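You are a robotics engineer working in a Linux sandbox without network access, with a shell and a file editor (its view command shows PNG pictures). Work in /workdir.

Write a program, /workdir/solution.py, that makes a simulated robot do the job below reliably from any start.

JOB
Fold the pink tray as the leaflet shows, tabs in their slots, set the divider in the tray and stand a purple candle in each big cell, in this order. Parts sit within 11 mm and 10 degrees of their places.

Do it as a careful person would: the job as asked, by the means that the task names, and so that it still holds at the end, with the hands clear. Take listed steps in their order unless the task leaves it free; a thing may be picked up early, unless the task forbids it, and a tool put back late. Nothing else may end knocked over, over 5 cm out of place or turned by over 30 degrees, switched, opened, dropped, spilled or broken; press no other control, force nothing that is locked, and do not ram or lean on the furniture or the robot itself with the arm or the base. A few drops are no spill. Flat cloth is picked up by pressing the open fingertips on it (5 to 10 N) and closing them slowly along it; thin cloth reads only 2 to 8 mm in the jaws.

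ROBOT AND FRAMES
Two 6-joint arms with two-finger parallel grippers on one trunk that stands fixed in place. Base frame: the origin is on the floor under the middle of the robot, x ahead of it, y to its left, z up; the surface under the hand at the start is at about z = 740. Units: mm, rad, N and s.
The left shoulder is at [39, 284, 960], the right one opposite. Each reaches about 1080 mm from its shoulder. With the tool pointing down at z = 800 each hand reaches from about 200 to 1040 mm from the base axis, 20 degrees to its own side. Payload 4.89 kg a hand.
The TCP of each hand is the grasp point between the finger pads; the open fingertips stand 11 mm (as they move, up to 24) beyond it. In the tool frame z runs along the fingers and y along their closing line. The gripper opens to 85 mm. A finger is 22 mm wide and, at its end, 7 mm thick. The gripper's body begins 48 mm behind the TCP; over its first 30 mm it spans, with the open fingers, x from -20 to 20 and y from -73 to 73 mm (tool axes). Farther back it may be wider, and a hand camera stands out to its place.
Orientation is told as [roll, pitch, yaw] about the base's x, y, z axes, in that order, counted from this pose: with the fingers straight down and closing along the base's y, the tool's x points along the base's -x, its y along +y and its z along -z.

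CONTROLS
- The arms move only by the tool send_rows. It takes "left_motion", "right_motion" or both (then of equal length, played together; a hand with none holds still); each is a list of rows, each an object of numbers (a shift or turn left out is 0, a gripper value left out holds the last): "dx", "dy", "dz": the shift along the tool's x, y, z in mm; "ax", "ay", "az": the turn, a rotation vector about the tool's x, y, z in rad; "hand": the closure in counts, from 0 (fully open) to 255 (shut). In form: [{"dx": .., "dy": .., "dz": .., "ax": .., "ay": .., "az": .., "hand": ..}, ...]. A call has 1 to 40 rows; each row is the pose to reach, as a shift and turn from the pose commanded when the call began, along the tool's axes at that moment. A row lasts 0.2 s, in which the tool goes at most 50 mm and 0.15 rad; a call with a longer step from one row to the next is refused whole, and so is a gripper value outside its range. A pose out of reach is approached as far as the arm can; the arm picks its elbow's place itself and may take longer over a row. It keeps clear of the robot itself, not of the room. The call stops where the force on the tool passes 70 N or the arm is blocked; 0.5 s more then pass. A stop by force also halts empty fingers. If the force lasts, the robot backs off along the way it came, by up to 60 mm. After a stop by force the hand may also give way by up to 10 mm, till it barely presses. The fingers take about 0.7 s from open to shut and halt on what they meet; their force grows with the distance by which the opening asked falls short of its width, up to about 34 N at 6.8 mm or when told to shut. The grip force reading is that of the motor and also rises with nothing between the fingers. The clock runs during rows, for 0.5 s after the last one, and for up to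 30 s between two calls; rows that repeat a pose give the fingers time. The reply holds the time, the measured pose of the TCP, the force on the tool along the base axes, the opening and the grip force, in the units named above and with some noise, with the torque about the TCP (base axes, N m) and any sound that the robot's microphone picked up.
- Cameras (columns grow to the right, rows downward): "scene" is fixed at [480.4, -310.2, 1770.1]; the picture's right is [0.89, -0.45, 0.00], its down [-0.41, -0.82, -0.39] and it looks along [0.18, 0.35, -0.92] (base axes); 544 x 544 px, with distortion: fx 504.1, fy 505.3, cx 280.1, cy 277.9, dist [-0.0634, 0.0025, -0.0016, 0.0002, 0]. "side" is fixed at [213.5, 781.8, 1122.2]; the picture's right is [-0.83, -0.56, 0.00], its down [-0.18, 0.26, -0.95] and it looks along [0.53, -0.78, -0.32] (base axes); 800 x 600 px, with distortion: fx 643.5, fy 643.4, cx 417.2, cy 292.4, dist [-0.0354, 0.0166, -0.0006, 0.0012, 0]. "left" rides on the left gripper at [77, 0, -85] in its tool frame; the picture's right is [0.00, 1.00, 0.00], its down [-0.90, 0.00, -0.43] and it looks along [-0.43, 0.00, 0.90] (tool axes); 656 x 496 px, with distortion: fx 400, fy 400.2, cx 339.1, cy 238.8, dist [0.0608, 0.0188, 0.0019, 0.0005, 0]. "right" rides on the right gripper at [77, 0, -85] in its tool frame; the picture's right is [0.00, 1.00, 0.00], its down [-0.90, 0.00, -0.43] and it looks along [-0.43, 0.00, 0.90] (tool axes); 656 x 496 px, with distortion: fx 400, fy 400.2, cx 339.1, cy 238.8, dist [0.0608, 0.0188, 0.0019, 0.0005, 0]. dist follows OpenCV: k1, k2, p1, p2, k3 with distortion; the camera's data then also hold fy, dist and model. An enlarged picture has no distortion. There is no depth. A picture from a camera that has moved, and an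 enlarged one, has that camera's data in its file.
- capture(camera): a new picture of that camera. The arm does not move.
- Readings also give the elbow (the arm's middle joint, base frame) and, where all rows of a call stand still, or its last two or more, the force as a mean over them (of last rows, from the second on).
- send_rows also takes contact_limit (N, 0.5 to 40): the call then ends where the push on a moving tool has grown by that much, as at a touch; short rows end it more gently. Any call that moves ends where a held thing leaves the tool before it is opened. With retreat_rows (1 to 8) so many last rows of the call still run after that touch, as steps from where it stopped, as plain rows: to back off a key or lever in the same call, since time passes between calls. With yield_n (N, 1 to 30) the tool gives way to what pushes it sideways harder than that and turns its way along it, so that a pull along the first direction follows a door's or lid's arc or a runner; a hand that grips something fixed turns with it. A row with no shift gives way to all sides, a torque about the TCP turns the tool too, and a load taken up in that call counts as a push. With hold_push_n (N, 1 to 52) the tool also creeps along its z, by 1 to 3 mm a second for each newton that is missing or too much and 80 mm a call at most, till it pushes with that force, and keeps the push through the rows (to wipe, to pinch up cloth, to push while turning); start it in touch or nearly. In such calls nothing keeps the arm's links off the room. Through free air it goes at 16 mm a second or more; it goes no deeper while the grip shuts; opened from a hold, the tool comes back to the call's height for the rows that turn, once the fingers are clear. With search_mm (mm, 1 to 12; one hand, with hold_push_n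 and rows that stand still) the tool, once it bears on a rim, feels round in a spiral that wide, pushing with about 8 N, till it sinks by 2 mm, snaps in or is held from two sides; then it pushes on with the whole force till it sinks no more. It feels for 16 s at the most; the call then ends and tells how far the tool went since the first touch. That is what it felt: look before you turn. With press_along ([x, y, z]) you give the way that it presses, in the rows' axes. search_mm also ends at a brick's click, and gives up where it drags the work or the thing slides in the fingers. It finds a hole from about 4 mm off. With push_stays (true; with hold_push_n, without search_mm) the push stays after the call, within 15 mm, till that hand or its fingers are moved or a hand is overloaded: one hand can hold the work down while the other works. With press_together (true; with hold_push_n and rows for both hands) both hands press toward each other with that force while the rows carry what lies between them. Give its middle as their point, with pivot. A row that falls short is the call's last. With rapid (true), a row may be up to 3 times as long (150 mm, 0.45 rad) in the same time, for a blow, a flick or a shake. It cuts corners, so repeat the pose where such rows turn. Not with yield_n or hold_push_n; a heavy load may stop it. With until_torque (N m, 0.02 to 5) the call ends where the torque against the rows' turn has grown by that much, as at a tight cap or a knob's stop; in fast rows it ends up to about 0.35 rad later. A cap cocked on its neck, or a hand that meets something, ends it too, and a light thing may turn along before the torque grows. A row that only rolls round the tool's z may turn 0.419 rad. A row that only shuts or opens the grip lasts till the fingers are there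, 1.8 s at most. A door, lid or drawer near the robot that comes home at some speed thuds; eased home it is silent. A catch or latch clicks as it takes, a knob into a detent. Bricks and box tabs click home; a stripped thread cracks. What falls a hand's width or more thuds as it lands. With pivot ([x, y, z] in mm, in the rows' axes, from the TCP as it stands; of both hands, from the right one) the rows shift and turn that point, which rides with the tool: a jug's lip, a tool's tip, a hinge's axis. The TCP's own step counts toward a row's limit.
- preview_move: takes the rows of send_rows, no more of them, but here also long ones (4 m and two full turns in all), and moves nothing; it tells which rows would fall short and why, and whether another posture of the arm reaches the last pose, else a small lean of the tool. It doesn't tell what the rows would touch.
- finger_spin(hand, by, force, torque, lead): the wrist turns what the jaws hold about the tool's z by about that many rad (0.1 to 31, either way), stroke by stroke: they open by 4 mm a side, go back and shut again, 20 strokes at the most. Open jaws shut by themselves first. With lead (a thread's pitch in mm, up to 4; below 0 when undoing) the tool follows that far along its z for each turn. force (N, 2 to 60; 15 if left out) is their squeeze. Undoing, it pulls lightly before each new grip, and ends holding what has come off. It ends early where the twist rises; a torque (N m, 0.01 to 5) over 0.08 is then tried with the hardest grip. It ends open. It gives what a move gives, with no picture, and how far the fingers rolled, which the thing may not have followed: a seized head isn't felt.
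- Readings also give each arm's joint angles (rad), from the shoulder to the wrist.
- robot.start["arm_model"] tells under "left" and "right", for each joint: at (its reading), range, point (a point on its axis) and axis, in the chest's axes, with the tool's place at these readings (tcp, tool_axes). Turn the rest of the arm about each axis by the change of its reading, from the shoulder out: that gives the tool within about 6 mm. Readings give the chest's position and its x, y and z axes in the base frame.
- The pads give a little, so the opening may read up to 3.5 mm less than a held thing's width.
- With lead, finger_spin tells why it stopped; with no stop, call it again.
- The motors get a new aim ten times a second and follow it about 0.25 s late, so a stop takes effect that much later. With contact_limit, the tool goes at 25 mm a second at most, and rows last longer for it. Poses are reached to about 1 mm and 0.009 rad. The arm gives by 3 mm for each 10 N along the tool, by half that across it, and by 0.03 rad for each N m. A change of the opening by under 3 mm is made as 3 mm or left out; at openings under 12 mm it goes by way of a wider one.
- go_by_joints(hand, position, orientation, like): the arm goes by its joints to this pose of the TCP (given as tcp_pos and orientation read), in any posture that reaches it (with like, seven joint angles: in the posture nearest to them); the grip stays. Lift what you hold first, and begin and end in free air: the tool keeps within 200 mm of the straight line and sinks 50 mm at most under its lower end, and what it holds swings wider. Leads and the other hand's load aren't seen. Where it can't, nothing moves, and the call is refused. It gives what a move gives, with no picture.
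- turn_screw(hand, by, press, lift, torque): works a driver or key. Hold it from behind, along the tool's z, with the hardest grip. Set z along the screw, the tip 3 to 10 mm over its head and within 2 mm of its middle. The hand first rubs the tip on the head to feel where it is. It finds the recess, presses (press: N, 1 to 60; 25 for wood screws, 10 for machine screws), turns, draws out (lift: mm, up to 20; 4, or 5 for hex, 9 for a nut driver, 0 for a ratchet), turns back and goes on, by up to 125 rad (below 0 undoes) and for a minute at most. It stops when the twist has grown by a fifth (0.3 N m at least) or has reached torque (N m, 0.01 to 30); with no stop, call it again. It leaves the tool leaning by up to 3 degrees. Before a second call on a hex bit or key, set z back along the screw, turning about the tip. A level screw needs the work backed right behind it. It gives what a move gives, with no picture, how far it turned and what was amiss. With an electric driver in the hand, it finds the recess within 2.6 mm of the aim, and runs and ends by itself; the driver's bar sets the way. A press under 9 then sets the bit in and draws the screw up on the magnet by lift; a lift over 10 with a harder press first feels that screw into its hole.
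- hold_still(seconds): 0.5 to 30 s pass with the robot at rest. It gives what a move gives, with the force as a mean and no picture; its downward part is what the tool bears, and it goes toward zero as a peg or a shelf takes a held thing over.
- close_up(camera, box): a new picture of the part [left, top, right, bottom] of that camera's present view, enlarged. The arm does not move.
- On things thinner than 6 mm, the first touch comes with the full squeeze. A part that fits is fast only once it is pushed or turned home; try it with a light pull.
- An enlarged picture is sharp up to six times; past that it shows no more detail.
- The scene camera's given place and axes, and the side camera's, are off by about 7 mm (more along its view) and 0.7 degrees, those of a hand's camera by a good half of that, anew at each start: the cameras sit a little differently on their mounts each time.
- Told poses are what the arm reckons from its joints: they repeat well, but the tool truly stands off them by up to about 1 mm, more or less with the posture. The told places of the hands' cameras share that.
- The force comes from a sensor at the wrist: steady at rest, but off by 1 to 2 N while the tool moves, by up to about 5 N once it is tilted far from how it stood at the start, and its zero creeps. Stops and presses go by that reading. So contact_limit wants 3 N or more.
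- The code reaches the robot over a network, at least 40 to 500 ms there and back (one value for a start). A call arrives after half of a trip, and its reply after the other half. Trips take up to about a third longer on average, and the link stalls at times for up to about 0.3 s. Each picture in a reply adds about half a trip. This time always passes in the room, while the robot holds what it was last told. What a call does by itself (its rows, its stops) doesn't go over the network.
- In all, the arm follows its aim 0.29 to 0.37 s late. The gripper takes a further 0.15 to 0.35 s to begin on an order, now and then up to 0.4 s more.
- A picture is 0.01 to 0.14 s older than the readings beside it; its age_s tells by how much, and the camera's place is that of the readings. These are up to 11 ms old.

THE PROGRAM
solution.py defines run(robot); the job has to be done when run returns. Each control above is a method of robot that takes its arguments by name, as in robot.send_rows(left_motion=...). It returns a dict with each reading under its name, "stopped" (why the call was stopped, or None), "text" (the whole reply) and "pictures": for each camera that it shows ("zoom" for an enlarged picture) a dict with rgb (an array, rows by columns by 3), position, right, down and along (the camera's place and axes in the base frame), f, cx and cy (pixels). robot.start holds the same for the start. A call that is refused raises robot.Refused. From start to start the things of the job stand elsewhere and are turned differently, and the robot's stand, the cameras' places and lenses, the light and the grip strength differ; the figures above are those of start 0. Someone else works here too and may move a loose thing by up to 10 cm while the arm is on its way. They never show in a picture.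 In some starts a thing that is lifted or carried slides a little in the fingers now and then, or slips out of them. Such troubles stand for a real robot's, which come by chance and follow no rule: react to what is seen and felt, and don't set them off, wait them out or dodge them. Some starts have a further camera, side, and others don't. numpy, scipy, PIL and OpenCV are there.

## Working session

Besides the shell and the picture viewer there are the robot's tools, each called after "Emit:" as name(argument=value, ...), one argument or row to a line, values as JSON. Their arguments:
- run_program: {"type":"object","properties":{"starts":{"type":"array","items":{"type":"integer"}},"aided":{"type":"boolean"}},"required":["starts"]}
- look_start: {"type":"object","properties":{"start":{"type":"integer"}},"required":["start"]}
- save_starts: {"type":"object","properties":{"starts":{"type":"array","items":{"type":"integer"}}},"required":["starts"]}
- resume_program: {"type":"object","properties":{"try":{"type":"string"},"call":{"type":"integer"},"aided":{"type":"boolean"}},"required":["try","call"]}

Start 0 reads:
time_s: 0.0
left_tcp_pos: [652.3, 195.1, 1063.2]
left_orientation: [0.0, 0.0, 0.0]
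left_contact_force: [0.0, 0.0, 0.0]
left_moment: [0.0, 0.0, 0.0]
left_grip_width: 85.2
left_finger_force: 0.1
left_joint angles: [0.15, 0.314, 0.0, 1.407, 1.723, 1.571, 0.15]
left_elbow: [188.9, 392.8, 1363.9]
right_tcp_pos: [619.6, -387.9, 979.3]
right_orientation: [0.0, -0.001, -0.002]
right_contact_force: [0.0, 0.0, 0.0]
right_moment: [0.0, 0.0, 0.0]
right_grip_width: 85.2
right_finger_force: 0.0
right_joint angles: [-0.185, 0.199, 0.0, 1.778, 1.979, 1.571, -0.182]
right_elbow: [143.8, -429.1, 1376.9]
chest position: [0.2, 0.1, 960.1]
chest axes: [[1.0, 0.0, 0.0], [0.0, 1.0, 0.0], [0.0, 0.0, 1.0]]
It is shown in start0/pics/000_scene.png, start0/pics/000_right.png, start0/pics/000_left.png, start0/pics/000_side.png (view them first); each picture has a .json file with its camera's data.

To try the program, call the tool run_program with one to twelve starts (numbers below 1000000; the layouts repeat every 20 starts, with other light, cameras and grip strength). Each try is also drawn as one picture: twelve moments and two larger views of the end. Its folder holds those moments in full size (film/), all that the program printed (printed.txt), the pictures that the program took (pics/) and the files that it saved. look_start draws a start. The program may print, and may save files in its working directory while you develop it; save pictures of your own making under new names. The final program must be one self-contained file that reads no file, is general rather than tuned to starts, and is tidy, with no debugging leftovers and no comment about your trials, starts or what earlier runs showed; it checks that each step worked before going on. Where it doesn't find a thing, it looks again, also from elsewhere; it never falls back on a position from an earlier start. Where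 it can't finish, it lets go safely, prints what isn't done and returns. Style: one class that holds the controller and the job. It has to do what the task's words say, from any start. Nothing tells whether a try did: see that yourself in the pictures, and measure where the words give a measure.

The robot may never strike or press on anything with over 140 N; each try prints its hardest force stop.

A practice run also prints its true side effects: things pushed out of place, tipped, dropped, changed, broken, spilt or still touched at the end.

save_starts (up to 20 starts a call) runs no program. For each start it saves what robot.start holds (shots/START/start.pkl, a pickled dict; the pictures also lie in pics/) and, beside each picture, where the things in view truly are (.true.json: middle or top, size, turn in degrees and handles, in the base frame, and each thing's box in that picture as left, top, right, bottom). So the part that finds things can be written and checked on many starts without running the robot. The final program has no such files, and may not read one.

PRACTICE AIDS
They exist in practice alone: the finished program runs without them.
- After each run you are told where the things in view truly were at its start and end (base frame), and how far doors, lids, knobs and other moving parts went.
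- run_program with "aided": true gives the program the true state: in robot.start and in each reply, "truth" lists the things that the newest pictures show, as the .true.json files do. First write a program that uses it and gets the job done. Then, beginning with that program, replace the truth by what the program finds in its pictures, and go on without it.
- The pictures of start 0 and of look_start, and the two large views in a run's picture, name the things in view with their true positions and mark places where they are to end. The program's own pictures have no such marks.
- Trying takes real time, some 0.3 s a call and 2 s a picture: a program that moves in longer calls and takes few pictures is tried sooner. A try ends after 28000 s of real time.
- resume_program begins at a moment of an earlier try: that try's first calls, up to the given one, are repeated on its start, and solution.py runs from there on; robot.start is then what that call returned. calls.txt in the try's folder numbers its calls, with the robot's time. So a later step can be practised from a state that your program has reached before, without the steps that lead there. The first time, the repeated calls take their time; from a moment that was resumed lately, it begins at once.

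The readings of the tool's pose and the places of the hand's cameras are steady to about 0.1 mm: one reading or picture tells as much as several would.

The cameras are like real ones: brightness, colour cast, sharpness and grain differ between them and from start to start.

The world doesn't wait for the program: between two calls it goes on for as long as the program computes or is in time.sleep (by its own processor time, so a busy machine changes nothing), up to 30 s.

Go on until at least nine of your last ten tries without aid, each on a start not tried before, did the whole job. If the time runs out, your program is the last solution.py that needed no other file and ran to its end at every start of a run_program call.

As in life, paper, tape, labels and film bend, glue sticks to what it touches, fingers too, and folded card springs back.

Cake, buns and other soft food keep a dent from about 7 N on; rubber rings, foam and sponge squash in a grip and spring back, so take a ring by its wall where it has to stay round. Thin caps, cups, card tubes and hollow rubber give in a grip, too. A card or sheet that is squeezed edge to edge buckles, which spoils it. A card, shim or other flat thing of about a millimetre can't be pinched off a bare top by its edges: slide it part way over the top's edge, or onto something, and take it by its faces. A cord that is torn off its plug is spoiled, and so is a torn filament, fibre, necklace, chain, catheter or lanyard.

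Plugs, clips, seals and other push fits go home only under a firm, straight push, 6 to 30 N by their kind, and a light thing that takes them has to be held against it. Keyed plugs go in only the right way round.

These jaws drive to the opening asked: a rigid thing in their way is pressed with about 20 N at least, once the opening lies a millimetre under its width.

```bash
cd /workdir; ls -laR . | head -50; for f in start0/pics/*.json; do echo $f; cat $f; echo; done; nproc; free -g; python3 -V
```

```text
.:
total 16
drwxr-xr-x  4 agent agent 4096 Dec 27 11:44 .
drwxr-xr-x 22 root  root  4096 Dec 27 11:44 ..
drwxr-xr-x  2 agent agent 4096 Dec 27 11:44 pics
drwxr-xr-x  3 agent agent 4096 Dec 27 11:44 start0

./pics:
total 8
drwxr-xr-x 2 agent agent 4096 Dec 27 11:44 .
drwxr-xr-x 4 agent agent 4096 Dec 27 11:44 ..

./start0:
total 12
drwxr-xr-x 3 agent agent 4096 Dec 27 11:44 .
drwxr-xr-x 4 agent agent 4096 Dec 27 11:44 ..
drwxr-xr-x 2 agent agent 4096 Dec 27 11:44 pics

./start0/pics:
total 1980
drwxr-xr-x 2 agent agent   4096 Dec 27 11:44 .
drwxr-xr-x 3 agent agent   4096 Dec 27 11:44 ..
-rw-r--r-- 1 agent agent    272 Jan  1  1970 000_left.json
-rw-r--r-- 1 agent agent 467830 Jan  1  1970 000_left.png
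-rw-r--r-- 1 agent agent    270 Jan  1  1970 000_right.json
-rw-r--r-- 1 agent agent 432049 Jan  1  1970 000_right.png
-rw-r--r-- 1 agent agent    273 Jan  1  1970 000_scene.json
-rw-r--r-- 1 agent agent 403042 Jan  1  1970 000_scene.png
-rw-r--r-- 1 agent agent    275 Jan  1  1970 000_side.json
-rw-r--r-- 1 agent agent 692021 Jan  1  1970 000_side.png
start0/pics/000_left.json
{"position": [576.0, 195.2, 1148.0], "right": [0.0006, 1.0, -0.0006], "down": [0.9027, -0.0003, 0.4304], "along": [0.4304, -0.0008, -0.9027], "f": 400.0, "cx": 339.1, "cy": 238.8, "fy": 400.2, "dist": [0.0608, 0.0188, 0.0019, 0.0005, 0], "model": "radial", "age_s": 0.043}
start0/pics/000_right.json
{"position": [542.5, -387.4, 1063.8], "right": [0.003, 1.0, 0.0003], "down": [0.9022, -0.0028, 0.4313], "along": [0.4313, -0.001, -0.9022], "f": 400.0, "cx": 339.1, "cy": 238.8, "fy": 400.2, "dist": [0.0608, 0.0188, 0.0019, 0.0005, 0], "model": "radial", "age_s": 0.014}
start0/pics/000_scene.json
{"position": [480.4, -310.2, 1770.1], "right": [0.8926, -0.4508, 0.0], "down": [-0.4148, -0.8212, -0.392], "along": [0.1767, 0.3499, -0.92], "f": 504.1, "cx": 280.1, "cy": 277.9, "fy": 505.3, "dist": [-0.0634, 0.0025, -0.0016, 0.0002, 0], "model": "radial", "age_s": 0.117}
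start0/pics/000_side.json
{"position": [213.5, 781.8, 1122.2], "right": [-0.8262, -0.5633, 0.0], "down": [-0.1777, 0.2606, -0.949], "along": [0.5346, -0.7841, -0.3154], "f": 643.5, "cx": 417.2, "cy": 292.4, "fy": 643.4, "dist": [-0.0354, 0.0166, -0.0006, 0.0012, 0], "model": "radial", "age_s": 0.078}
2
               total        used        free      shared  buff/cache   available
Mem:               3           0           3           0           0           3
Swap:              0           0           0
Python 3.13.15
```

View /workdir/start0/pics/000_scene.png

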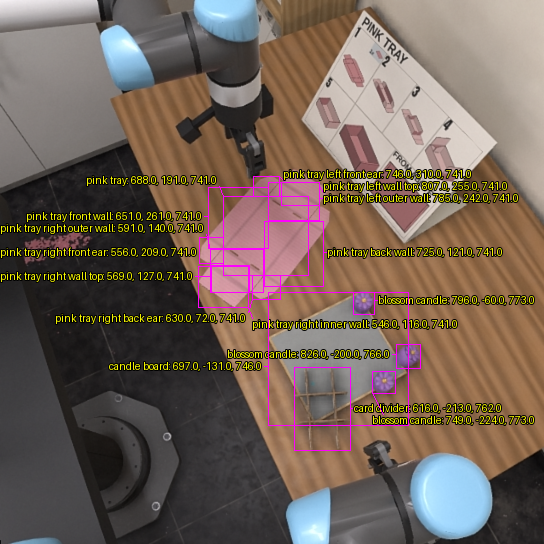

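View /workdir/start0/pics/000_right.png

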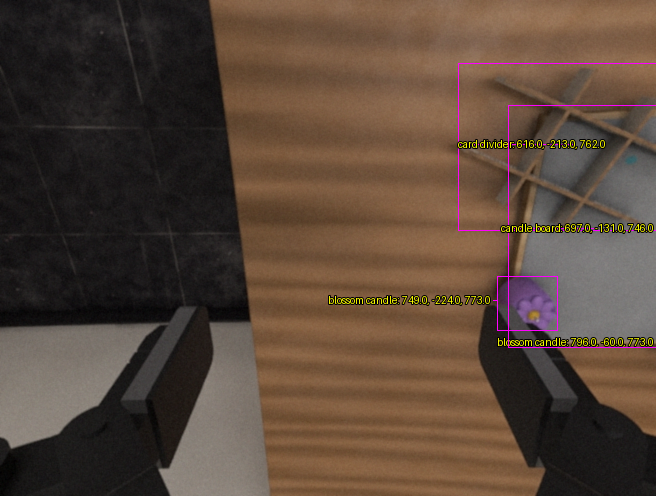

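View /workdir/start0/pics/000_left.png

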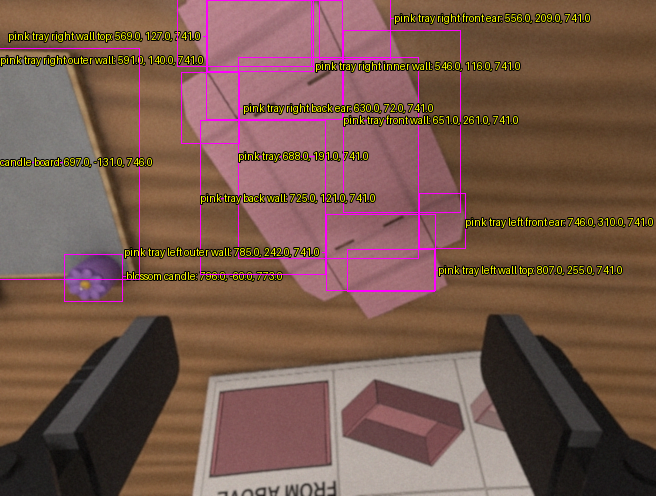

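View /workdir/start0/pics/000_side.png

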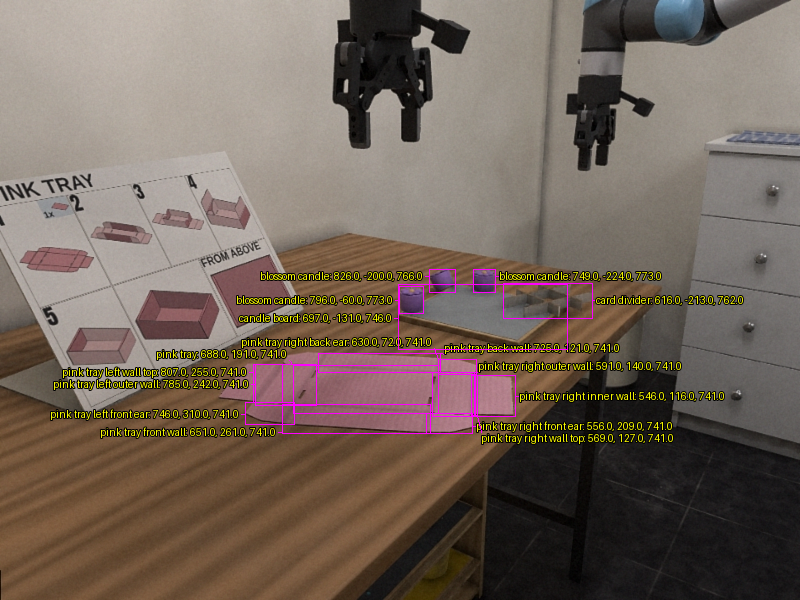

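Emit:
save_starts(
  starts=[0,1,2,3,4,5,6,7,8,9,10,11,12,13,14,15,16,17,18,19],
)

```text
shots/0: start.pkl, pics/000_scene.true.json, pics/000_right.true.json, pics/000_left.true.json, pics/000_side.true.json
shots/1: start.pkl, pics/000_scene.true.json, pics/000_right.true.json, pics/000_left.true.json, pics/000_side.true.json
shots/2: start.pkl, pics/000_scene.true.json, pics/000_right.true.json, pics/000_left.true.json, pics/000_side.true.json
shots/3: start.pkl, pics/000_scene.true.json, pics/000_right.true.json, pics/000_left.true.json, pics/000_side.true.json
shots/4: start.pkl, pics/000_scene.true.json, pics/000_right.true.json, pics/000_left.true.json, pics/000_side.true.json
shots/5: start.pkl, pics/000_scene.true.json, pics/000_right.true.json, pics/000_left.true.json, pics/000_side.true.json
shots/6: start.pkl, pics/000_scene.true.json, pics/000_right.true.json, pics/000_left.true.json, pics/000_side.true.json
shots/7: start.pkl, pics/000_scene.true.json, pics/000_right.true.json, pics/000_left.true.json, pics/000_side.true.json
shots/8: start.pkl, pics/000_scene.true.json, pics/000_right.true.json, pics/000_left.true.json, pics/000_side.true.json
shots/9: start.pkl, pics/000_scene.true.json, pics/000_right.true.json, pics/000_left.true.json, pics/000_side.true.json
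shots/10: start.pkl, pics/000_scene.true.json, pics/000_right.true.json, pics/000_left.true.json, pics/000_side.true.json
shots/11: start.pkl, pics/000_scene.true.json, pics/000_right.true.json, pics/000_left.true.json, pics/000_side.true.json
shots/12: start.pkl, pics/000_scene.true.json, pics/000_right.true.json, pics/000_left.true.json, pics/000_side.true.json
shots/13: start.pkl, pics/000_scene.true.json, pics/000_right.true.json, pics/000_left.true.json, pics/000_side.true.json
shots/14: start.pkl, pics/000_scene.true.json, pics/000_right.true.json, pics/000_left.true.json, pics/000_side.true.json
shots/15: start.pkl, pics/000_scene.true.json, pics/000_right.true.json, pics/000_left.true.json, pics/000_side.true.json
shots/16: start.pkl, pics/000_scene.true.json, pics/000_right.true.json, pics/000_left.true.json, pics/000_side.true.json
shots/17: start.pkl, pics/000_scene.true.json, pics/000_right.true.json, pics/000_left.true.json, pics/000_side.true.json
shots/18: start.pkl, pics/000_scene.true.json, pics/000_right.true.json, pics/000_left.true.json, pics/000_side.true.json
shots/19: start.pkl, pics/000_scene.true.json, pics/000_right.true.json, pics/000_left.true.json, pics/000_side.true.json
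```

```bash
cd /workdir; ls shots/0 shots/0/pics; python3 -c "
import json,pickle
for c in ['scene','left']:
    d=json.load(open(f'shots/0/pics/000_{c}.true.json'))
    print(type(d))
    for x in (d if isinstance(d,list) else d.items()): print(x)
s=pickle.load(open('shots/0/start.pkl','rb'))
for k,v in s.items():
    if k!='pictures': print(k,v)
print({k:(v if k!='rgb' else v.shape) for k,v in s['pictures']['left'].items()})
"; pip list 2>/dev/null
```

```text
shots/0:
pics
start.pkl

shots/0/pics:
000_left.json
000_left.png
000_left.true.json
000_right.json
000_right.png
000_right.true.json
000_scene.json
000_scene.png
000_scene.true.json
000_side.json
000_side.png
000_side.true.json
<class 'dict'>
('time_s', 0.0)
('things', [{'name': 'pink tray', 'centre': [688.0, 191.0, 741.0], 'size': [171.0, 112.0, 2.0], 'yaw': -152.0, 'tilt': 0, 'foot_top_z': [740.0, 742.0], 'box': [223, 196, 308, 275]}, {'name': 'card divider', 'centre': [616.0, -213.0, 762.0], 'size': [156.0, 106.0, 18.0], 'yaw': 67.0, 'tilt': 0, 'foot_top_z': [753.0, 771.0], 'box': [294, 367, 350, 450]}, {'name': 'blossom candle', 'centre': [796.0, -60.0, 773.0], 'size': [40.0, 40.0, 40.0], 'yaw': -64.0, 'tilt': 0, 'foot_top_z': [753.0, 793.0], 'box': [353, 292, 374, 314]}, {'name': 'blossom candle', 'centre': [826.0, -200.0, 766.0], 'size': [40.0, 40.0, 40.0], 'yaw': -106.0, 'tilt': 29, 'foot_top_z': [736.0, 796.0], 'box': [396, 344, 420, 368]}, {'name': 'blossom candle', 'centre': [749.0, -224.0, 773.0], 'size': [40.0, 40.0, 40.0], 'yaw': 178.0, 'tilt': 0, 'foot_top_z': [753.0, 793.0], 'box': [372, 371, 395, 393]}, {'name': 'pink tray front wall', 'centre': [651.0, 261.0, 741.0], 'moves': 'turns', 'axis': [0.88, 0.47, 0.0], 'pivot': [662.0, 240.0, 741.0], 'now': -0.0, 'shut_open': [90.0, 0.0], 'box': [208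, 187, 268, 248]}, {'name': 'pink tray right outer wall', 'centre': [591.0, 140.0, 741.0], 'moves': 'turns', 'axis': [-0.47, 0.88, 0.0], 'pivot': [612.0, 151.0, 741.0], 'now': 0.0, 'shut_open': [90.0, 0.0], 'box': [210, 249, 263, 292]}, {'name': 'pink tray right front ear', 'centre': [556.0, 209.0, 741.0], 'handles': [[541.0, 197.0, 741.0]], 'moves': 'turns', 'axis': [-0.47, 0.88, 0.0], 'pivot': [577.0, 222.0, 741.0], 'now': -0.0, 'shut_open': [90.0, 0.0], 'box': [199, 237, 223, 263]}, {'name': 'pink tray back wall', 'centre': [725.0, 121.0, 741.0], 'moves': 'turns', 'axis': [-0.88, -0.47, 0.0], 'pivot': [714.0, 142.0, 741.0], 'now': -0.0, 'shut_open': [90.0, 0.0], 'box': [264, 221, 323, 286]}, {'name': 'pink tray right wall top', 'centre': [569.0, 127.0, 741.0], 'moves': 'turns', 'axis': [-0.47, 0.88, 0.0], 'pivot': [571.0, 129.0, 741.0], 'now': -0.0, 'shut_open': [90.0, 0.0], 'box': [211, 265, 249, 292]}, {'name': 'pink tray right back ear', 'centre': [630.0, 72.0, 741.0], 'handles': [[610.0, 66.0, 741.0]], 'moves': 'turns', 'axis': [-0.47, 0.88, 0.0], 'pivot': [652.0, 81.0, 741.0], 'now': -0.0, 'shut_open': [90.0, 0.0], 'box': [252, 275, 280, 299]}, {'name': 'pink tray right inner wall', 'centre': [546.0, 116.0, 741.0], 'handles': [[533.0, 108.0, 741.0]], 'moves': 'turns', 'axis': [-0.47, 0.88, 0.0], 'pivot': [567.0, 126.0, 741.0], 'now': -0.0, 'shut_open': [90.0, 0.0], 'box': [198, 266, 248, 307]}, {'name': 'pink tray left outer wall', 'centre': [785.0, 242.0, 741.0], 'moves': 'turns', 'axis': [0.47, -0.88, 0.0], 'pivot': [764.0, 231.0, 741.0], 'now': 0.0, 'shut_open': [90.0, 0.0], 'box': [268, 182, 319, 220]}, {'name': 'pink tray left front ear', 'centre': [746.0, 310.0, 741.0], 'handles': [[766.0, 316.0, 741.0]], 'moves': 'turns', 'axis': [0.47, -0.88, 0.0], 'pivot':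 [724.0, 301.0, 741.0], 'now': -0.0, 'shut_open': [90.0, 0.0], 'box': [253, 176, 279, 196]}, {'name': 'candle board', 'centre': [697.0, -131.0, 746.0], 'size': [200.0, 220.0, 13.0], 'yaw': -89.0, 'tilt': 0, 'foot_top_z': [740.0, 753.0], 'box': [268, 292, 408, 425]}, {'name': 'pink tray left wall top', 'centre': [807.0, 255.0, 741.0], 'moves': 'turns', 'axis': [0.47, -0.88, 0.0], 'pivot': [805.0, 253.0, 741.0], 'now': -0.0, 'shut_open': [90.0, 0.0], 'box': [281, 182, 319, 205]}])
<class 'dict'>
('time_s', 0.0)
('things', [{'name': 'pink tray', 'centre': [688.0, 191.0, 741.0], 'size': [171.0, 112.0, 2.0], 'yaw': -152.0, 'tilt': 0, 'foot_top_z': [740.0, 742.0], 'box': [238, 57, 418, 258]}, {'name': 'card divider', 'centre': [616.0, -213.0, 762.0], 'size': [156.0, 106.0, 18.0], 'yaw': 67.0, 'tilt': 0, 'foot_top_z': [753.0, 771.0]}, {'name': 'blossom candle', 'centre': [796.0, -60.0, 773.0], 'size': [40.0, 40.0, 40.0], 'yaw': -64.0, 'tilt': 0, 'foot_top_z': [753.0, 793.0], 'box': [64, 254, 122, 301]}, {'name': 'blossom candle', 'centre': [826.0, -200.0, 766.0], 'size': [40.0, 40.0, 40.0], 'yaw': -106.0, 'tilt': 29, 'foot_top_z': [736.0, 796.0]}, {'name': 'blossom candle', 'centre': [749.0, -224.0, 773.0], 'size': [40.0, 40.0, 40.0], 'yaw': 178.0, 'tilt': 0, 'foot_top_z': [753.0, 793.0]}, {'name': 'pink tray front wall', 'centre': [651.0, 261.0, 741.0], 'moves': 'turns', 'axis': [0.88, 0.47, 0.0], 'pivot': [662.0, 240.0, 741.0], 'now': -0.0, 'shut_open': [90.0, 0.0], 'box': [343, 30, 460, 212]}, {'name': 'pink tray right outer wall', 'centre': [591.0, 140.0, 741.0], 'moves': 'turns', 'axis': [-0.47, 0.88, 0.0], 'pivot': [612.0, 151.0, 741.0], 'now': 0.0, 'shut_open': [90.0, 0.0], 'box': [206, 0, 342, 119]}, {'name': 'pink tray right front ear', 'centre': [556.0, 209.0, 741.0],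 'handles': [[541.0, 197.0, 741.0]], 'moves': 'turns', 'axis': [-0.47, 0.88, 0.0], 'pivot': [577.0, 222.0, 741.0], 'now': -0.0, 'shut_open': [90.0, 0.0], 'box': [319, -19, 390, 59]}, {'name': 'pink tray back wall', 'centre': [725.0, 121.0, 741.0], 'moves': 'turns', 'axis': [-0.88, -0.47, 0.0], 'pivot': [714.0, 142.0, 741.0], 'now': -0.0, 'shut_open': [90.0, 0.0], 'box': [200, 120, 325, 274]}, {'name': 'pink tray right wall top', 'centre': [569.0, 127.0, 741.0], 'moves': 'turns', 'axis': [-0.47, 0.88, 0.0], 'pivot': [571.0, 129.0, 741.0], 'now': -0.0, 'shut_open': [90.0, 0.0], 'box': [207, -3, 313, 71]}, {'name': 'pink tray right back ear', 'centre': [630.0, 72.0, 741.0], 'handles': [[610.0, 66.0, 741.0]], 'moves': 'turns', 'axis': [-0.47, 0.88, 0.0], 'pivot': [652.0, 81.0, 741.0], 'now': -0.0, 'shut_open': [90.0, 0.0], 'box': [181, 72, 239, 143]}, {'name': 'pink tray right inner wall', 'centre': [546.0, 116.0, 741.0], 'handles': [[533.0, 108.0, 741.0]], 'moves': 'turns', 'axis': [-0.47, 0.88, 0.0], 'pivot': [567.0, 126.0, 741.0], 'now': -0.0, 'shut_open': [90.0, 0.0], 'box': [177, -21, 311, 66]}, {'name': 'pink tray left outer wall', 'centre': [785.0, 242.0, 741.0], 'moves': 'turns', 'axis': [0.47, -0.88, 0.0], 'pivot': [764.0, 231.0, 741.0], 'now': 0.0, 'shut_open': [90.0, 0.0], 'box': [326, 214, 435, 290]}, {'name': 'pink tray left front ear', 'centre': [746.0, 310.0, 741.0], 'handles': [[766.0, 316.0, 741.0]], 'moves': 'turns', 'axis': [0.47, -0.88, 0.0], 'pivot': [724.0, 301.0, 741.0], 'now': -0.0, 'shut_open': [90.0, 0.0], 'box': [419, 193, 465, 248]}, {'name': 'candle board', 'centre': [697.0, -131.0, 746.0], 'size': [200.0, 220.0, 13.0], 'yaw': -89.0, 'tilt': 0, 'foot_top_z': [740.0, 753.0], 'box': [-11, 48, 139, 279]}, {'name': 'pink tray left wall top', 'centre':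 [807.0, 255.0, 741.0], 'moves': 'turns', 'axis': [0.47, -0.88, 0.0], 'pivot': [805.0, 253.0, 741.0], 'now': -0.0, 'shut_open': [90.0, 0.0], 'box': [347, 249, 434, 291]}])
stopped None
text time_s: 0.0
left_tcp_pos: [652.3, 195.1, 1063.2]
left_orientation: [0.0, 0.0, 0.0]
left_contact_force: [0.0, 0.0, 0.0]
left_moment: [0.0, 0.0, 0.0]
left_grip_width: 85.2
left_finger_force: 0.1
left_joint angles: [0.15, 0.314, 0.0, 1.407, 1.723, 1.571, 0.15]
left_elbow: [188.9, 392.8, 1363.9]
right_tcp_pos: [619.6, -387.9, 979.3]
right_orientation: [0.0, -0.001, -0.002]
right_contact_force: [0.0, 0.0, 0.0]
right_moment: [0.0, 0.0, 0.0]
right_grip_width: 85.2
right_finger_force: 0.0
right_joint angles: [-0.185, 0.199, 0.0, 1.778, 1.979, 1.571, -0.182]
right_elbow: [143.8, -429.1, 1376.9]
chest position: [0.2, 0.1, 960.1]
chest axes: [[1.0, 0.0, 0.0], [0.0, 1.0, 0.0], [0.0, 0.0, 1.0]]
time_s 0.0
left_tcp_pos [652.3, 195.1, 1063.2]
left_orientation [0.0, 0.0, 0.0]
left_contact_force [0.0, 0.0, 0.0]
left_moment [0.0, 0.0, 0.0]
left_grip_width 85.2
left_finger_force 0.1
left_joint angles [0.15, 0.314, 0.0, 1.407, 1.723, 1.571, 0.15]
left_elbow [188.9, 392.8, 1363.9]
right_tcp_pos [619.6, -387.9, 979.3]
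right_orientation [0.0, -0.001, -0.002]
right_contact_force [0.0, 0.0, 0.0]
right_moment [0.0, 0.0, 0.0]
right_grip_width 85.2
right_finger_force 0.0
right_joint angles [-0.185, 0.199, 0.0, 1.778, 1.979, 1.571, -0.182]
right_elbow [143.8, -429.1, 1376.9]
chest position [0.2, 0.1, 960.1]
chest axes [[1.0, 0.0, 0.0], [0.0, 1.0, 0.0], [0.0, 0.0, 1.0]]
arm_model {'left': {'at': [0.14957, 0.31486, 0.0, 1.40691, 1.72194, 1.5708, 0.1494], 'range': [[-2.96706, 2.96706], [-1.65806, 1.95477], [0.0, 0.0], [0.03491, 2.86234], [-1.15192, 4.76475], [-2.96706, 2.96706], [-3.05433, 3.05433]], 'point': [[60.0, 420.0, 0.0], [39.4, 283.5, 0.0], [39.4, 283.5, 0.0], [189.1, 393.5, 404.1], [572.3, 335.7, 345.2], [553.4, 210.1, 345.2], [652.3, 195.2, 245.2]], 'axis': [[0.0, 0.0, -1.0], [0.149, 0.9888, 0.0], [0.0, 0.0, 0.0], [0.149, 0.9888, 0.0], [-0.149, -0.9888, 0.0], [0.9888, -0.149, 0.0002], [-0.0002, 0.0, 1.0]], 'slides': [False, False, False, False, False, False, False], 'tcp': [652.3, 195.2, 103.1], 'tool_axes': [[-1.0, 0.0001, -0.0002], [0.0001, 1.0, 0.0], [0.0002, 0.0, -1.0]]}, 'right': {'at': [-0.18448, 0.19932, 0.0, 1.77901, 1.9792, 1.5701, -0.18204], 'range': [[-2.96706, 2.96706], [-1.65806, 1.95477], [0.0, 0.0], [0.03491, 2.86234], [-1.15192, 4.76475], [-2.96706, 2.96706], [-3.05433, 3.05433]], 'point': [[60.0, -420.0, 0.0], [85.3, -284.3, 0.0], [85.3, -284.3, 0.0], [144.0, -428.6, 416.6], [497.8, -494.6, 261.3], [521.1, -369.7, 261.3], [619.5, -388.0, 161.4]], 'axis': [[0.0, 0.0, 1.0], [0.1835, 0.983, 0.0], [0.0, 0.0, 0.0], [0.1835, 0.983, 0.0], [-0.1835, -0.983, 0.0], [-0.983, 0.1835, -0.0009], [0.0011, 0.0006, -1.0]], 'slides': [False, False, False, False, False, False, False], 'tcp': [619.7, -388.0, 19.3], 'tool_axes': [[-1.0, 0.0024, -0.0011], [0.0024, 1.0, 0.0006], [0.0011, 0.0006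, -1.0]]}}
{'position': array([ 576. ,  195.2, 1148. ]), 'right': array([ 6.e-04,  1.e+00, -6.e-04]), 'down': array([ 9.027e-01, -3.000e-04,  4.304e-01]), 'along': array([ 4.304e-01, -8.000e-04, -9.027e-01]), 'f': 400.0, 'cx': 339.1, 'cy': 238.8, 'fy': 400.2, 'dist': array([0.0608, 0.0188, 0.0019, 0.0005, 0.    ]), 'model': 'radial', 'age_s': 0.043, 'rgb': (496, 656, 3)}
```

```bash
cd /workdir; python3 -c "
import numpy, scipy, cv2, PIL; print(numpy.__version__, scipy.__version__, cv2.__version__, PIL.__version__)
try:
    import matplotlib; print('mpl')
except Exception as e: print(e)
try:
    import mujoco; print('mj')
except Exception as e: print(e)
"
python3 - <<'E'
import json,pickle
from PIL import Image
import numpy as np
ims=[]
for s in range(20):
    st=pickle.load(open(f'shots/{s}/start.pkl','rb'))
    seen={}
    for c in st['pictures']:
        d=json.load(open(f'shots/{s}/pics/000_{c}.true.json'))
        for t in d['things']:
            seen[(t['name'],tuple(t['centre']))]=t
    print('---',s, st['left_tcp_pos'],st['right_tcp_pos'],list(st['pictures']), st['chest position'])
    for (n,c),t in seen.items():
        if 'size' in t: print('  ',n,c,t['size'],t['yaw'],t['tilt'],t['foot_top_z'])
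    ims.append(st['pictures']['scene']['rgb'])
for k in range(0,20,6):
    sub=ims[k:k+6]
    while len(sub)<6: sub.append(np.zeros_like(ims[0]))
    Image.fromarray(np.vstack([np.hstack(sub[:3]),np.hstack(sub[3:])])).save(f'/tmp/m{k}.png')
E
```

```text
2.3.5 1.16.1 4.12.0 12.3.0
No module named 'matplotlib'
mj
--- 0 [652.3, 195.1, 1063.2] [619.6, -387.9, 979.3] ['scene', 'right', 'left', 'side'] [0.2, 0.1, 960.1]
   pink tray (688.0, 191.0, 741.0) [171.0, 112.0, 2.0] -152.0 0 [740.0, 742.0]
   card divider (616.0, -213.0, 762.0) [156.0, 106.0, 18.0] 67.0 0 [753.0, 771.0]
   blossom candle (796.0, -60.0, 773.0) [40.0, 40.0, 40.0] -64.0 0 [753.0, 793.0]
   blossom candle (826.0, -200.0, 766.0) [40.0, 40.0, 40.0] -106.0 29 [736.0, 796.0]
   blossom candle (749.0, -224.0, 773.0) [40.0, 40.0, 40.0] 178.0 0 [753.0, 793.0]
   candle board (697.0, -131.0, 746.0) [200.0, 220.0, 13.0] -89.0 0 [740.0, 753.0]
--- 1 [546.5, 125.4, 1045.7] [675.5, -429.7, 1057.2] ['scene', 'right', 'left', 'side'] [0.0, 0.1, 960.0]
   pink tray (673.0, 92.0, 741.0) [171.0, 112.0, 2.0] -105.0 0 [740.0, 742.0]
   card divider (606.0, -302.0, 762.0) [156.0, 106.0, 18.0] -133.0 0 [753.0, 771.0]
   blossom candle (788.0, -94.0, 766.0) [40.0, 40.0, 40.0] 123.0 28 [735.0, 797.0]
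   blossom candle (580.0, -162.0, 773.0) [40.0, 40.0, 40.0] -12.0 0 [753.0, 793.0]
   blossom candle (740.0, -282.0, 773.0) [40.0, 40.0, 40.0] -50.0 0 [753.0, 793.0]
   candle board (670.0, -210.0, 746.0) [200.0, 220.0, 13.0] -90.0 0 [740.0, 753.0]
--- 2 [537.7, 159.2, 1071.6] [597.1, -294.4, 1025.5] ['scene', 'right', 'left', 'side'] [-0.0, 0.0, 959.9]
   pink tray (704.0, 226.0, 741.0) [171.0, 112.0, 2.0] 158.0 0 [740.0, 742.0]
   card divider (727.0, -240.0, 762.0) [156.0, 106.0, 18.0] -59.0 0 [753.0, 771.0]
   blossom candle (788.0, -54.0, 773.0) [40.0, 40.0, 40.0] 16.0 0 [753.0, 793.0]
   blossom candle (809.0, -136.0, 773.0) [40.0, 40.0, 40.0] -50.0 0 [753.0, 793.0]
   blossom candle (635.0, -116.0, 773.0) [40.0, 40.0, 40.0] -130.0 0 [753.0, 793.0]
   candle board (743.0, -160.0, 746.0) [200.0, 220.0, 13.0] -70.0 0 [740.0, 753.0]
--- 3 [520.2, 208.8, 980.8] [537.6, -160.0, 975.8] ['scene', 'right', 'left', 'side'] [0.0, -0.1, 960.1]
   pink tray (636.0, 227.0, 741.0) [171.0, 112.0, 2.0] 104.0 0 [740.0, 742.0]
   card divider (576.0, -128.0, 762.0) [156.0, 106.0, 18.0] 112.0 0 [753.0, 771.0]
   blossom candle (712.0, -1.0, 773.0) [40.0, 40.0, 40.0] 129.0 0 [753.0, 793.0]
   blossom candle (810.0, -68.0, 759.0) [40.0, 40.0, 40.0] -91.0 88 [735.0, 784.0]
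   blossom candle (712.0, -187.0, 773.0) [40.0, 40.0, 40.0] -14.0 0 [753.0, 793.0]
   candle board (660.0, -91.0, 746.0) [200.0, 220.0, 13.0] -89.0 0 [740.0, 753.0]
--- 4 [611.2, 377.3, 1047.2] [530.7, -180.3, 1071.9] ['scene', 'right', 'left', 'side'] [0.2, -0.1, 960.1]
   pink tray (633.0, 324.0, 741.0) [171.0, 112.0, 2.0] 41.0 0 [740.0, 742.0]
   card divider (579.0, -103.0, 762.0) [156.0, 106.0, 18.0] -40.0 0 [753.0, 771.0]
   blossom candle (708.0, 13.0, 773.0) [40.0, 40.0, 40.0] -38.0 0 [753.0, 793.0]
   blossom candle (808.0, 4.0, 759.0) [40.0, 40.0, 40.0] -80.0 88 [735.0, 784.0]
   blossom candle (738.0, -148.0, 759.0) [40.0, 40.0, 40.0] -175.0 88 [731.0, 788.0]
--- 5 [590.1, 353.4, 1053.6] [552.6, -92.0, 1033.3] ['scene', 'right', 'left', 'side'] [0.0, 0.1, 960.1]
   pink tray (634.0, 387.0, 741.0) [171.0, 112.0, 2.0] 90.0 0 [740.0, 742.0]
   card divider (614.0, -68.0, 762.0) [156.0, 106.0, 18.0] -29.0 0 [753.0, 771.0]
   blossom candle (721.0, 77.0, 773.0) [40.0, 40.0, 40.0] -51.0 0 [753.0, 793.0]
   blossom candle (614.0, 68.0, 773.0) [40.0, 40.0, 40.0] 108.0 0 [753.0, 793.0]
   blossom candle (783.0, -146.0, 759.0) [40.0, 40.0, 40.0] -173.0 88 [735.0, 784.0]
   candle board (680.0, -6.0, 746.0) [200.0, 220.0, 13.0] -90.0 0 [740.0, 753.0]
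--- 6 [673.1, 423.0, 1073.1] [662.8, -236.3, 995.3] ['scene', 'right', 'left', 'side'] [0.0, -0.1, 959.8]
   pink tray (644.0, 271.0, 741.0) [171.0, 112.0, 2.0] 46.0 0 [740.0, 742.0]
   card divider (595.0, -80.0, 762.0) [156.0, 106.0, 18.0] 1.0 0 [753.0, 771.0]
   blossom candle (798.0, 44.0, 759.0) [40.0, 40.0, 40.0] -93.0 88 [735.0, 784.0]
   blossom candle (753.0, -52.0, 773.0) [40.0, 40.0, 40.0] -149.0 0 [753.0, 793.0]
   blossom candle (764.0, -153.0, 773.0) [40.0, 40.0, 40.0] 126.0 0 [753.0, 793.0]
   candle board (675.0, -77.0, 746.0) [200.0, 220.0, 13.0] -76.0 0 [740.0, 753.0]
   tray leaflet (951.0, 207.0, 873.0) [420.0, 193.0, 265.0] -87.0 0 [740.0, 1005.0]
--- 7 [699.5, 332.4, 1011.9] [524.1, -198.8, 1048.6] ['scene', 'right', 'left', 'side'] [0.0, 0.2, 960.0]
   pink tray (624.0, 220.0, 741.0) [171.0, 112.0, 2.0] -70.0 0 [740.0, 742.0]
   card divider (616.0, -60.0, 762.0) [156.0, 106.0, 18.0] 161.0 0 [753.0, 771.0]
   blossom candle (774.0, -41.0, 773.0) [40.0, 40.0, 40.0] 123.0 0 [753.0, 793.0]
   blossom candle (769.0, -152.0, 773.0) [40.0, 40.0, 40.0] 57.0 0 [753.0, 793.0]
   blossom candle (755.0, -224.0, 766.0) [40.0, 40.0, 40.0] -179.0 29 [738.0, 794.0]
   tray leaflet (984.0, 312.0, 873.0) [420.0, 193.0, 265.0] -90.0 0 [740.0, 1005.0]
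   candle board (672.0, -99.0, 746.0) [200.0, 220.0, 13.0] -95.0 0 [740.0, 753.0]
--- 8 [651.1, 171.5, 1046.0] [572.2, -248.2, 974.0] ['scene', 'right', 'left', 'side'] [-0.1, 0.1, 960.0]
   pink tray (638.0, 191.0, 741.0) [171.0, 112.0, 2.0] -70.0 0 [740.0, 742.0]
   card divider (565.0, -172.0, 762.0) [156.0, 106.0, 18.0] 44.0 0 [753.0, 771.0]
   blossom candle (755.0, -66.0, 773.0) [40.0, 40.0, 40.0] 51.0 0 [753.0, 793.0]
   blossom candle (732.0, -161.0, 773.0) [40.0, 40.0, 40.0] -49.0 0 [753.0, 793.0]
   blossom candle (729.0, -258.0, 773.0) [40.0, 40.0, 40.0] -21.0 0 [753.0, 793.0]
   candle board (641.0, -149.0, 746.0) [200.0, 220.0, 13.0] -98.0 0 [740.0, 753.0]
--- 9 [562.2, 372.6, 1007.7] [548.2, -116.7, 1051.5] ['scene', 'right', 'left', 'side'] [-0.1, 0.2, 959.8]
   pink tray (651.0, 325.0, 741.0) [171.0, 112.0, 2.0] -110.0 0 [740.0, 742.0]
   card divider (585.0, -87.0, 762.0) [156.0, 106.0, 18.0] 40.0 0 [753.0, 771.0]
   blossom candle (563.0, 45.0, 773.0) [40.0, 40.0, 40.0] -51.0 0 [753.0, 793.0]
   blossom candle (772.0, 73.0, 766.0) [40.0, 40.0, 40.0] -66.0 28 [737.0, 796.0]
   blossom candle (726.0, -13.0, 773.0) [40.0, 40.0, 40.0] 100.0 0 [753.0, 793.0]
--- 10 [549.8, 108.5, 1058.4] [643.0, -483.5, 1071.3] ['scene', 'right', 'left', 'side'] [0.0, 0.1, 960.1]
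   pink tray (609.0, 97.0, 741.0) [171.0, 112.0, 2.0] -121.0 0 [740.0, 742.0]
   card divider (563.0, -158.0, 762.0) [156.0, 106.0, 18.0] 10.0 0 [753.0, 771.0]
   blossom candle (742.0, -184.0, 773.0) [40.0, 40.0, 40.0] 116.0 0 [753.0, 793.0]
   blossom candle (653.0, -263.0, 773.0) [40.0, 40.0, 40.0] 165.0 0 [753.0, 793.0]
   blossom candle (784.0, -308.0, 773.0) [40.0, 40.0, 40.0] 94.0 0 [753.0, 793.0]
--- 11 [607.3, 352.8, 1047.2] [595.4, -207.3, 1080.5] ['scene', 'right', 'left', 'side'] [-0.0, 0.0, 959.9]
   pink tray (697.0, 249.0, 741.0) [171.0, 112.0, 2.0] -143.0 0 [740.0, 742.0]
   card divider (601.0, 10.0, 762.0) [156.0, 106.0, 18.0] 83.0 0 [753.0, 771.0]
   blossom candle (762.0, 28.0, 773.0) [40.0, 40.0, 40.0] -86.0 0 [753.0, 793.0]
   blossom candle (751.0, -57.0, 773.0) [40.0, 40.0, 40.0] -131.0 0 [753.0, 793.0]
   blossom candle (789.0, -142.0, 773.0) [40.0, 40.0, 40.0] 105.0 0 [753.0, 793.0]
   candle board (697.0, -49.0, 746.0) [200.0, 220.0, 13.0] -86.0 0 [740.0, 753.0]
--- 12 [543.8, 134.6, 1003.4] [617.2, -412.9, 1055.9] ['scene', 'right', 'left', 'side'] [-0.2, -0.1, 960.1]
   pink tray (679.0, 169.0, 741.0) [171.0, 112.0, 2.0] 104.0 0 [740.0, 742.0]
   card divider (557.0, -217.0, 762.0) [156.0, 106.0, 18.0] -133.0 0 [753.0, 771.0]
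   blossom candle (733.0, -132.0, 773.0) [40.0, 40.0, 40.0] -23.0 0 [753.0, 793.0]
   blossom candle (714.0, -222.0, 773.0) [40.0, 40.0, 40.0] -71.0 0 [753.0, 793.0]
   blossom candle (782.0, -338.0, 760.0) [40.0, 40.0, 40.0] -93.0 88 [732.0, 787.0]
--- 13 [675.4, 264.6, 1044.0] [718.2, -308.6, 1013.8] ['scene', 'right', 'left', 'side'] [0.1, 0.1, 960.1]
   pink tray (698.0, 264.0, 741.0) [171.0, 112.0, 2.0] -85.0 0 [740.0, 742.0]
   card divider (577.0, -66.0, 762.0) [156.0, 106.0, 18.0] 43.0 11 [736.0, 787.0]
   blossom candle (751.0, -76.0, 773.0) [40.0, 40.0, 40.0] 26.0 0 [753.0, 793.0]
   blossom candle (690.0, -183.0, 773.0) [40.0, 40.0, 40.0] -40.0 0 [753.0, 793.0]
   blossom candle (807.0, -199.0, 759.0) [40.0, 40.0, 40.0] -103.0 88 [735.0, 784.0]
   candle board (684.0, -103.0, 746.0) [200.0, 220.0, 13.0] -103.0 0 [740.0, 753.0]
--- 14 [525.5, 307.6, 1017.3] [534.5, -168.6, 1030.4] ['scene', 'right', 'left', 'side'] [-0.0, -0.1, 960.1]
   pink tray (702.0, 345.0, 741.0) [171.0, 112.0, 2.0] -54.0 0 [740.0, 742.0]
   card divider (608.0, -24.0, 762.0) [156.0, 106.0, 18.0] -76.0 0 [753.0, 771.0]
   blossom candle (777.0, 89.0, 773.0) [40.0, 40.0, 40.0] 27.0 0 [753.0, 793.0]
   blossom candle (733.0, -7.0, 773.0) [40.0, 40.0, 40.0] 120.0 0 [753.0, 793.0]
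   blossom candle (827.0, -121.0, 766.0) [40.0, 40.0, 40.0] 22.0 29 [737.0, 796.0]
   candle board (714.0, -18.0, 746.0) [200.0, 220.0, 13.0] -82.0 0 [740.0, 753.0]
--- 15 [538.8, 155.5, 1020.6] [631.4, -385.7, 1054.0] ['scene', 'right', 'left', 'side'] [-0.0, 0.2, 959.9]
   pink tray (653.0, 224.0, 741.0) [171.0, 112.0, 2.0] 59.0 0 [740.0, 742.0]
   card divider (587.0, -128.0, 762.0) [156.0, 106.0, 18.0] 144.0 0 [753.0, 771.0]
   blossom candle (779.0, -118.0, 773.0) [40.0, 40.0, 40.0] 179.0 0 [753.0, 793.0]
   blossom candle (737.0, -179.0, 773.0) [40.0, 40.0, 40.0] -74.0 0 [753.0, 793.0]
   blossom candle (602.0, -257.0, 773.0) [40.0, 40.0, 40.0] 151.0 0 [753.0, 793.0]
   candle board (667.0, -174.0, 746.0) [200.0, 220.0, 13.0] -94.0 0 [740.0, 753.0]
--- 16 [680.9, 257.7, 1027.0] [682.3, -313.2, 986.0] ['scene', 'right', 'left', 'side'] [-0.0, 0.1, 960.0]
   pink tray (688.0, 309.0, 741.0) [171.0, 112.0, 2.0] 103.0 0 [740.0, 742.0]
   card divider (556.0, -32.0, 762.0) [156.0, 106.0, 18.0] 87.0 0 [753.0, 771.0]
   blossom candle (717.0, -40.0, 773.0) [40.0, 40.0, 40.0] -78.0 0 [753.0, 793.0]
   blossom candle (770.0, -149.0, 773.0) [40.0, 40.0, 40.0] 139.0 0 [753.0, 793.0]
   blossom candle (629.0, -159.0, 773.0) [40.0, 40.0, 40.0] 169.0 0 [753.0, 793.0]
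   candle board (664.0, -88.0, 746.0) [200.0, 220.0, 13.0] -88.0 0 [740.0, 753.0]
--- 17 [584.3, 158.2, 1020.2] [602.1, -392.0, 1045.1] ['scene', 'right', 'left', 'side'] [0.1, -0.2, 960.0]
   pink tray (698.0, 60.0, 741.0) [171.0, 112.0, 2.0] -23.0 0 [740.0, 742.0]
   card divider (614.0, -168.0, 762.0) [156.0, 106.0, 18.0] 96.0 0 [753.0, 771.0]
   blossom candle (653.0, -342.0, 759.0) [40.0, 40.0, 40.0] -6.0 88 [731.0, 788.0]
   blossom candle (756.0, -136.0, 773.0) [40.0, 40.0, 40.0] 170.0 0 [753.0, 793.0]
   blossom candle (801.0, -261.0, 773.0) [40.0, 40.0, 40.0] 42.0 0 [753.0, 793.0]
   candle board (715.0, -213.0, 746.0) [200.0, 220.0, 13.0] -94.0 0 [740.0, 753.0]
--- 18 [511.9, 331.2, 978.5] [697.8, -255.6, 1023.0] ['scene', 'right', 'left', 'side'] [0.1, -0.0, 960.0]
   pink tray (614.0, 328.0, 741.0) [171.0, 112.0, 2.0] -41.0 0 [740.0, 742.0]
   card divider (563.0, -42.0, 762.0) [156.0, 106.0, 18.0] -146.0 0 [753.0, 771.0]
   blossom candle (780.0, 43.0, 766.0) [40.0, 40.0, 40.0] 90.0 28 [735.0, 797.0]
   blossom candle (728.0, -94.0, 773.0) [40.0, 40.0, 40.0] 74.0 0 [753.0, 793.0]
   blossom candle (713.0, -153.0, 773.0) [40.0, 40.0, 40.0] 91.0 0 [753.0, 793.0]
--- 19 [638.5, 277.2, 980.5] [670.4, -257.0, 1030.7] ['scene', 'right', 'left', 'side'] [0.0, 0.1, 960.1]
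   pink tray (626.0, 205.0, 741.0) [171.0, 112.0, 2.0] 107.0 0 [740.0, 742.0]
   card divider (562.0, -24.0, 759.0) [156.0, 106.0, 18.0] 104.0 7 [739.0, 780.0]
   blossom candle (783.0, 14.0, 759.0) [40.0, 40.0, 40.0] 170.0 88 [731.0, 788.0]
   blossom candle (736.0, -128.0, 773.0) [40.0, 40.0, 40.0] -69.0 0 [753.0, 793.0]
   blossom candle (775.0, -198.0, 773.0) [40.0, 40.0, 40.0] -71.0 0 [753.0, 793.0]
   candle board (666.0, -129.0, 746.0) [200.0, 220.0, 13.0] -89.0 0 [740.0, 753.0]
```

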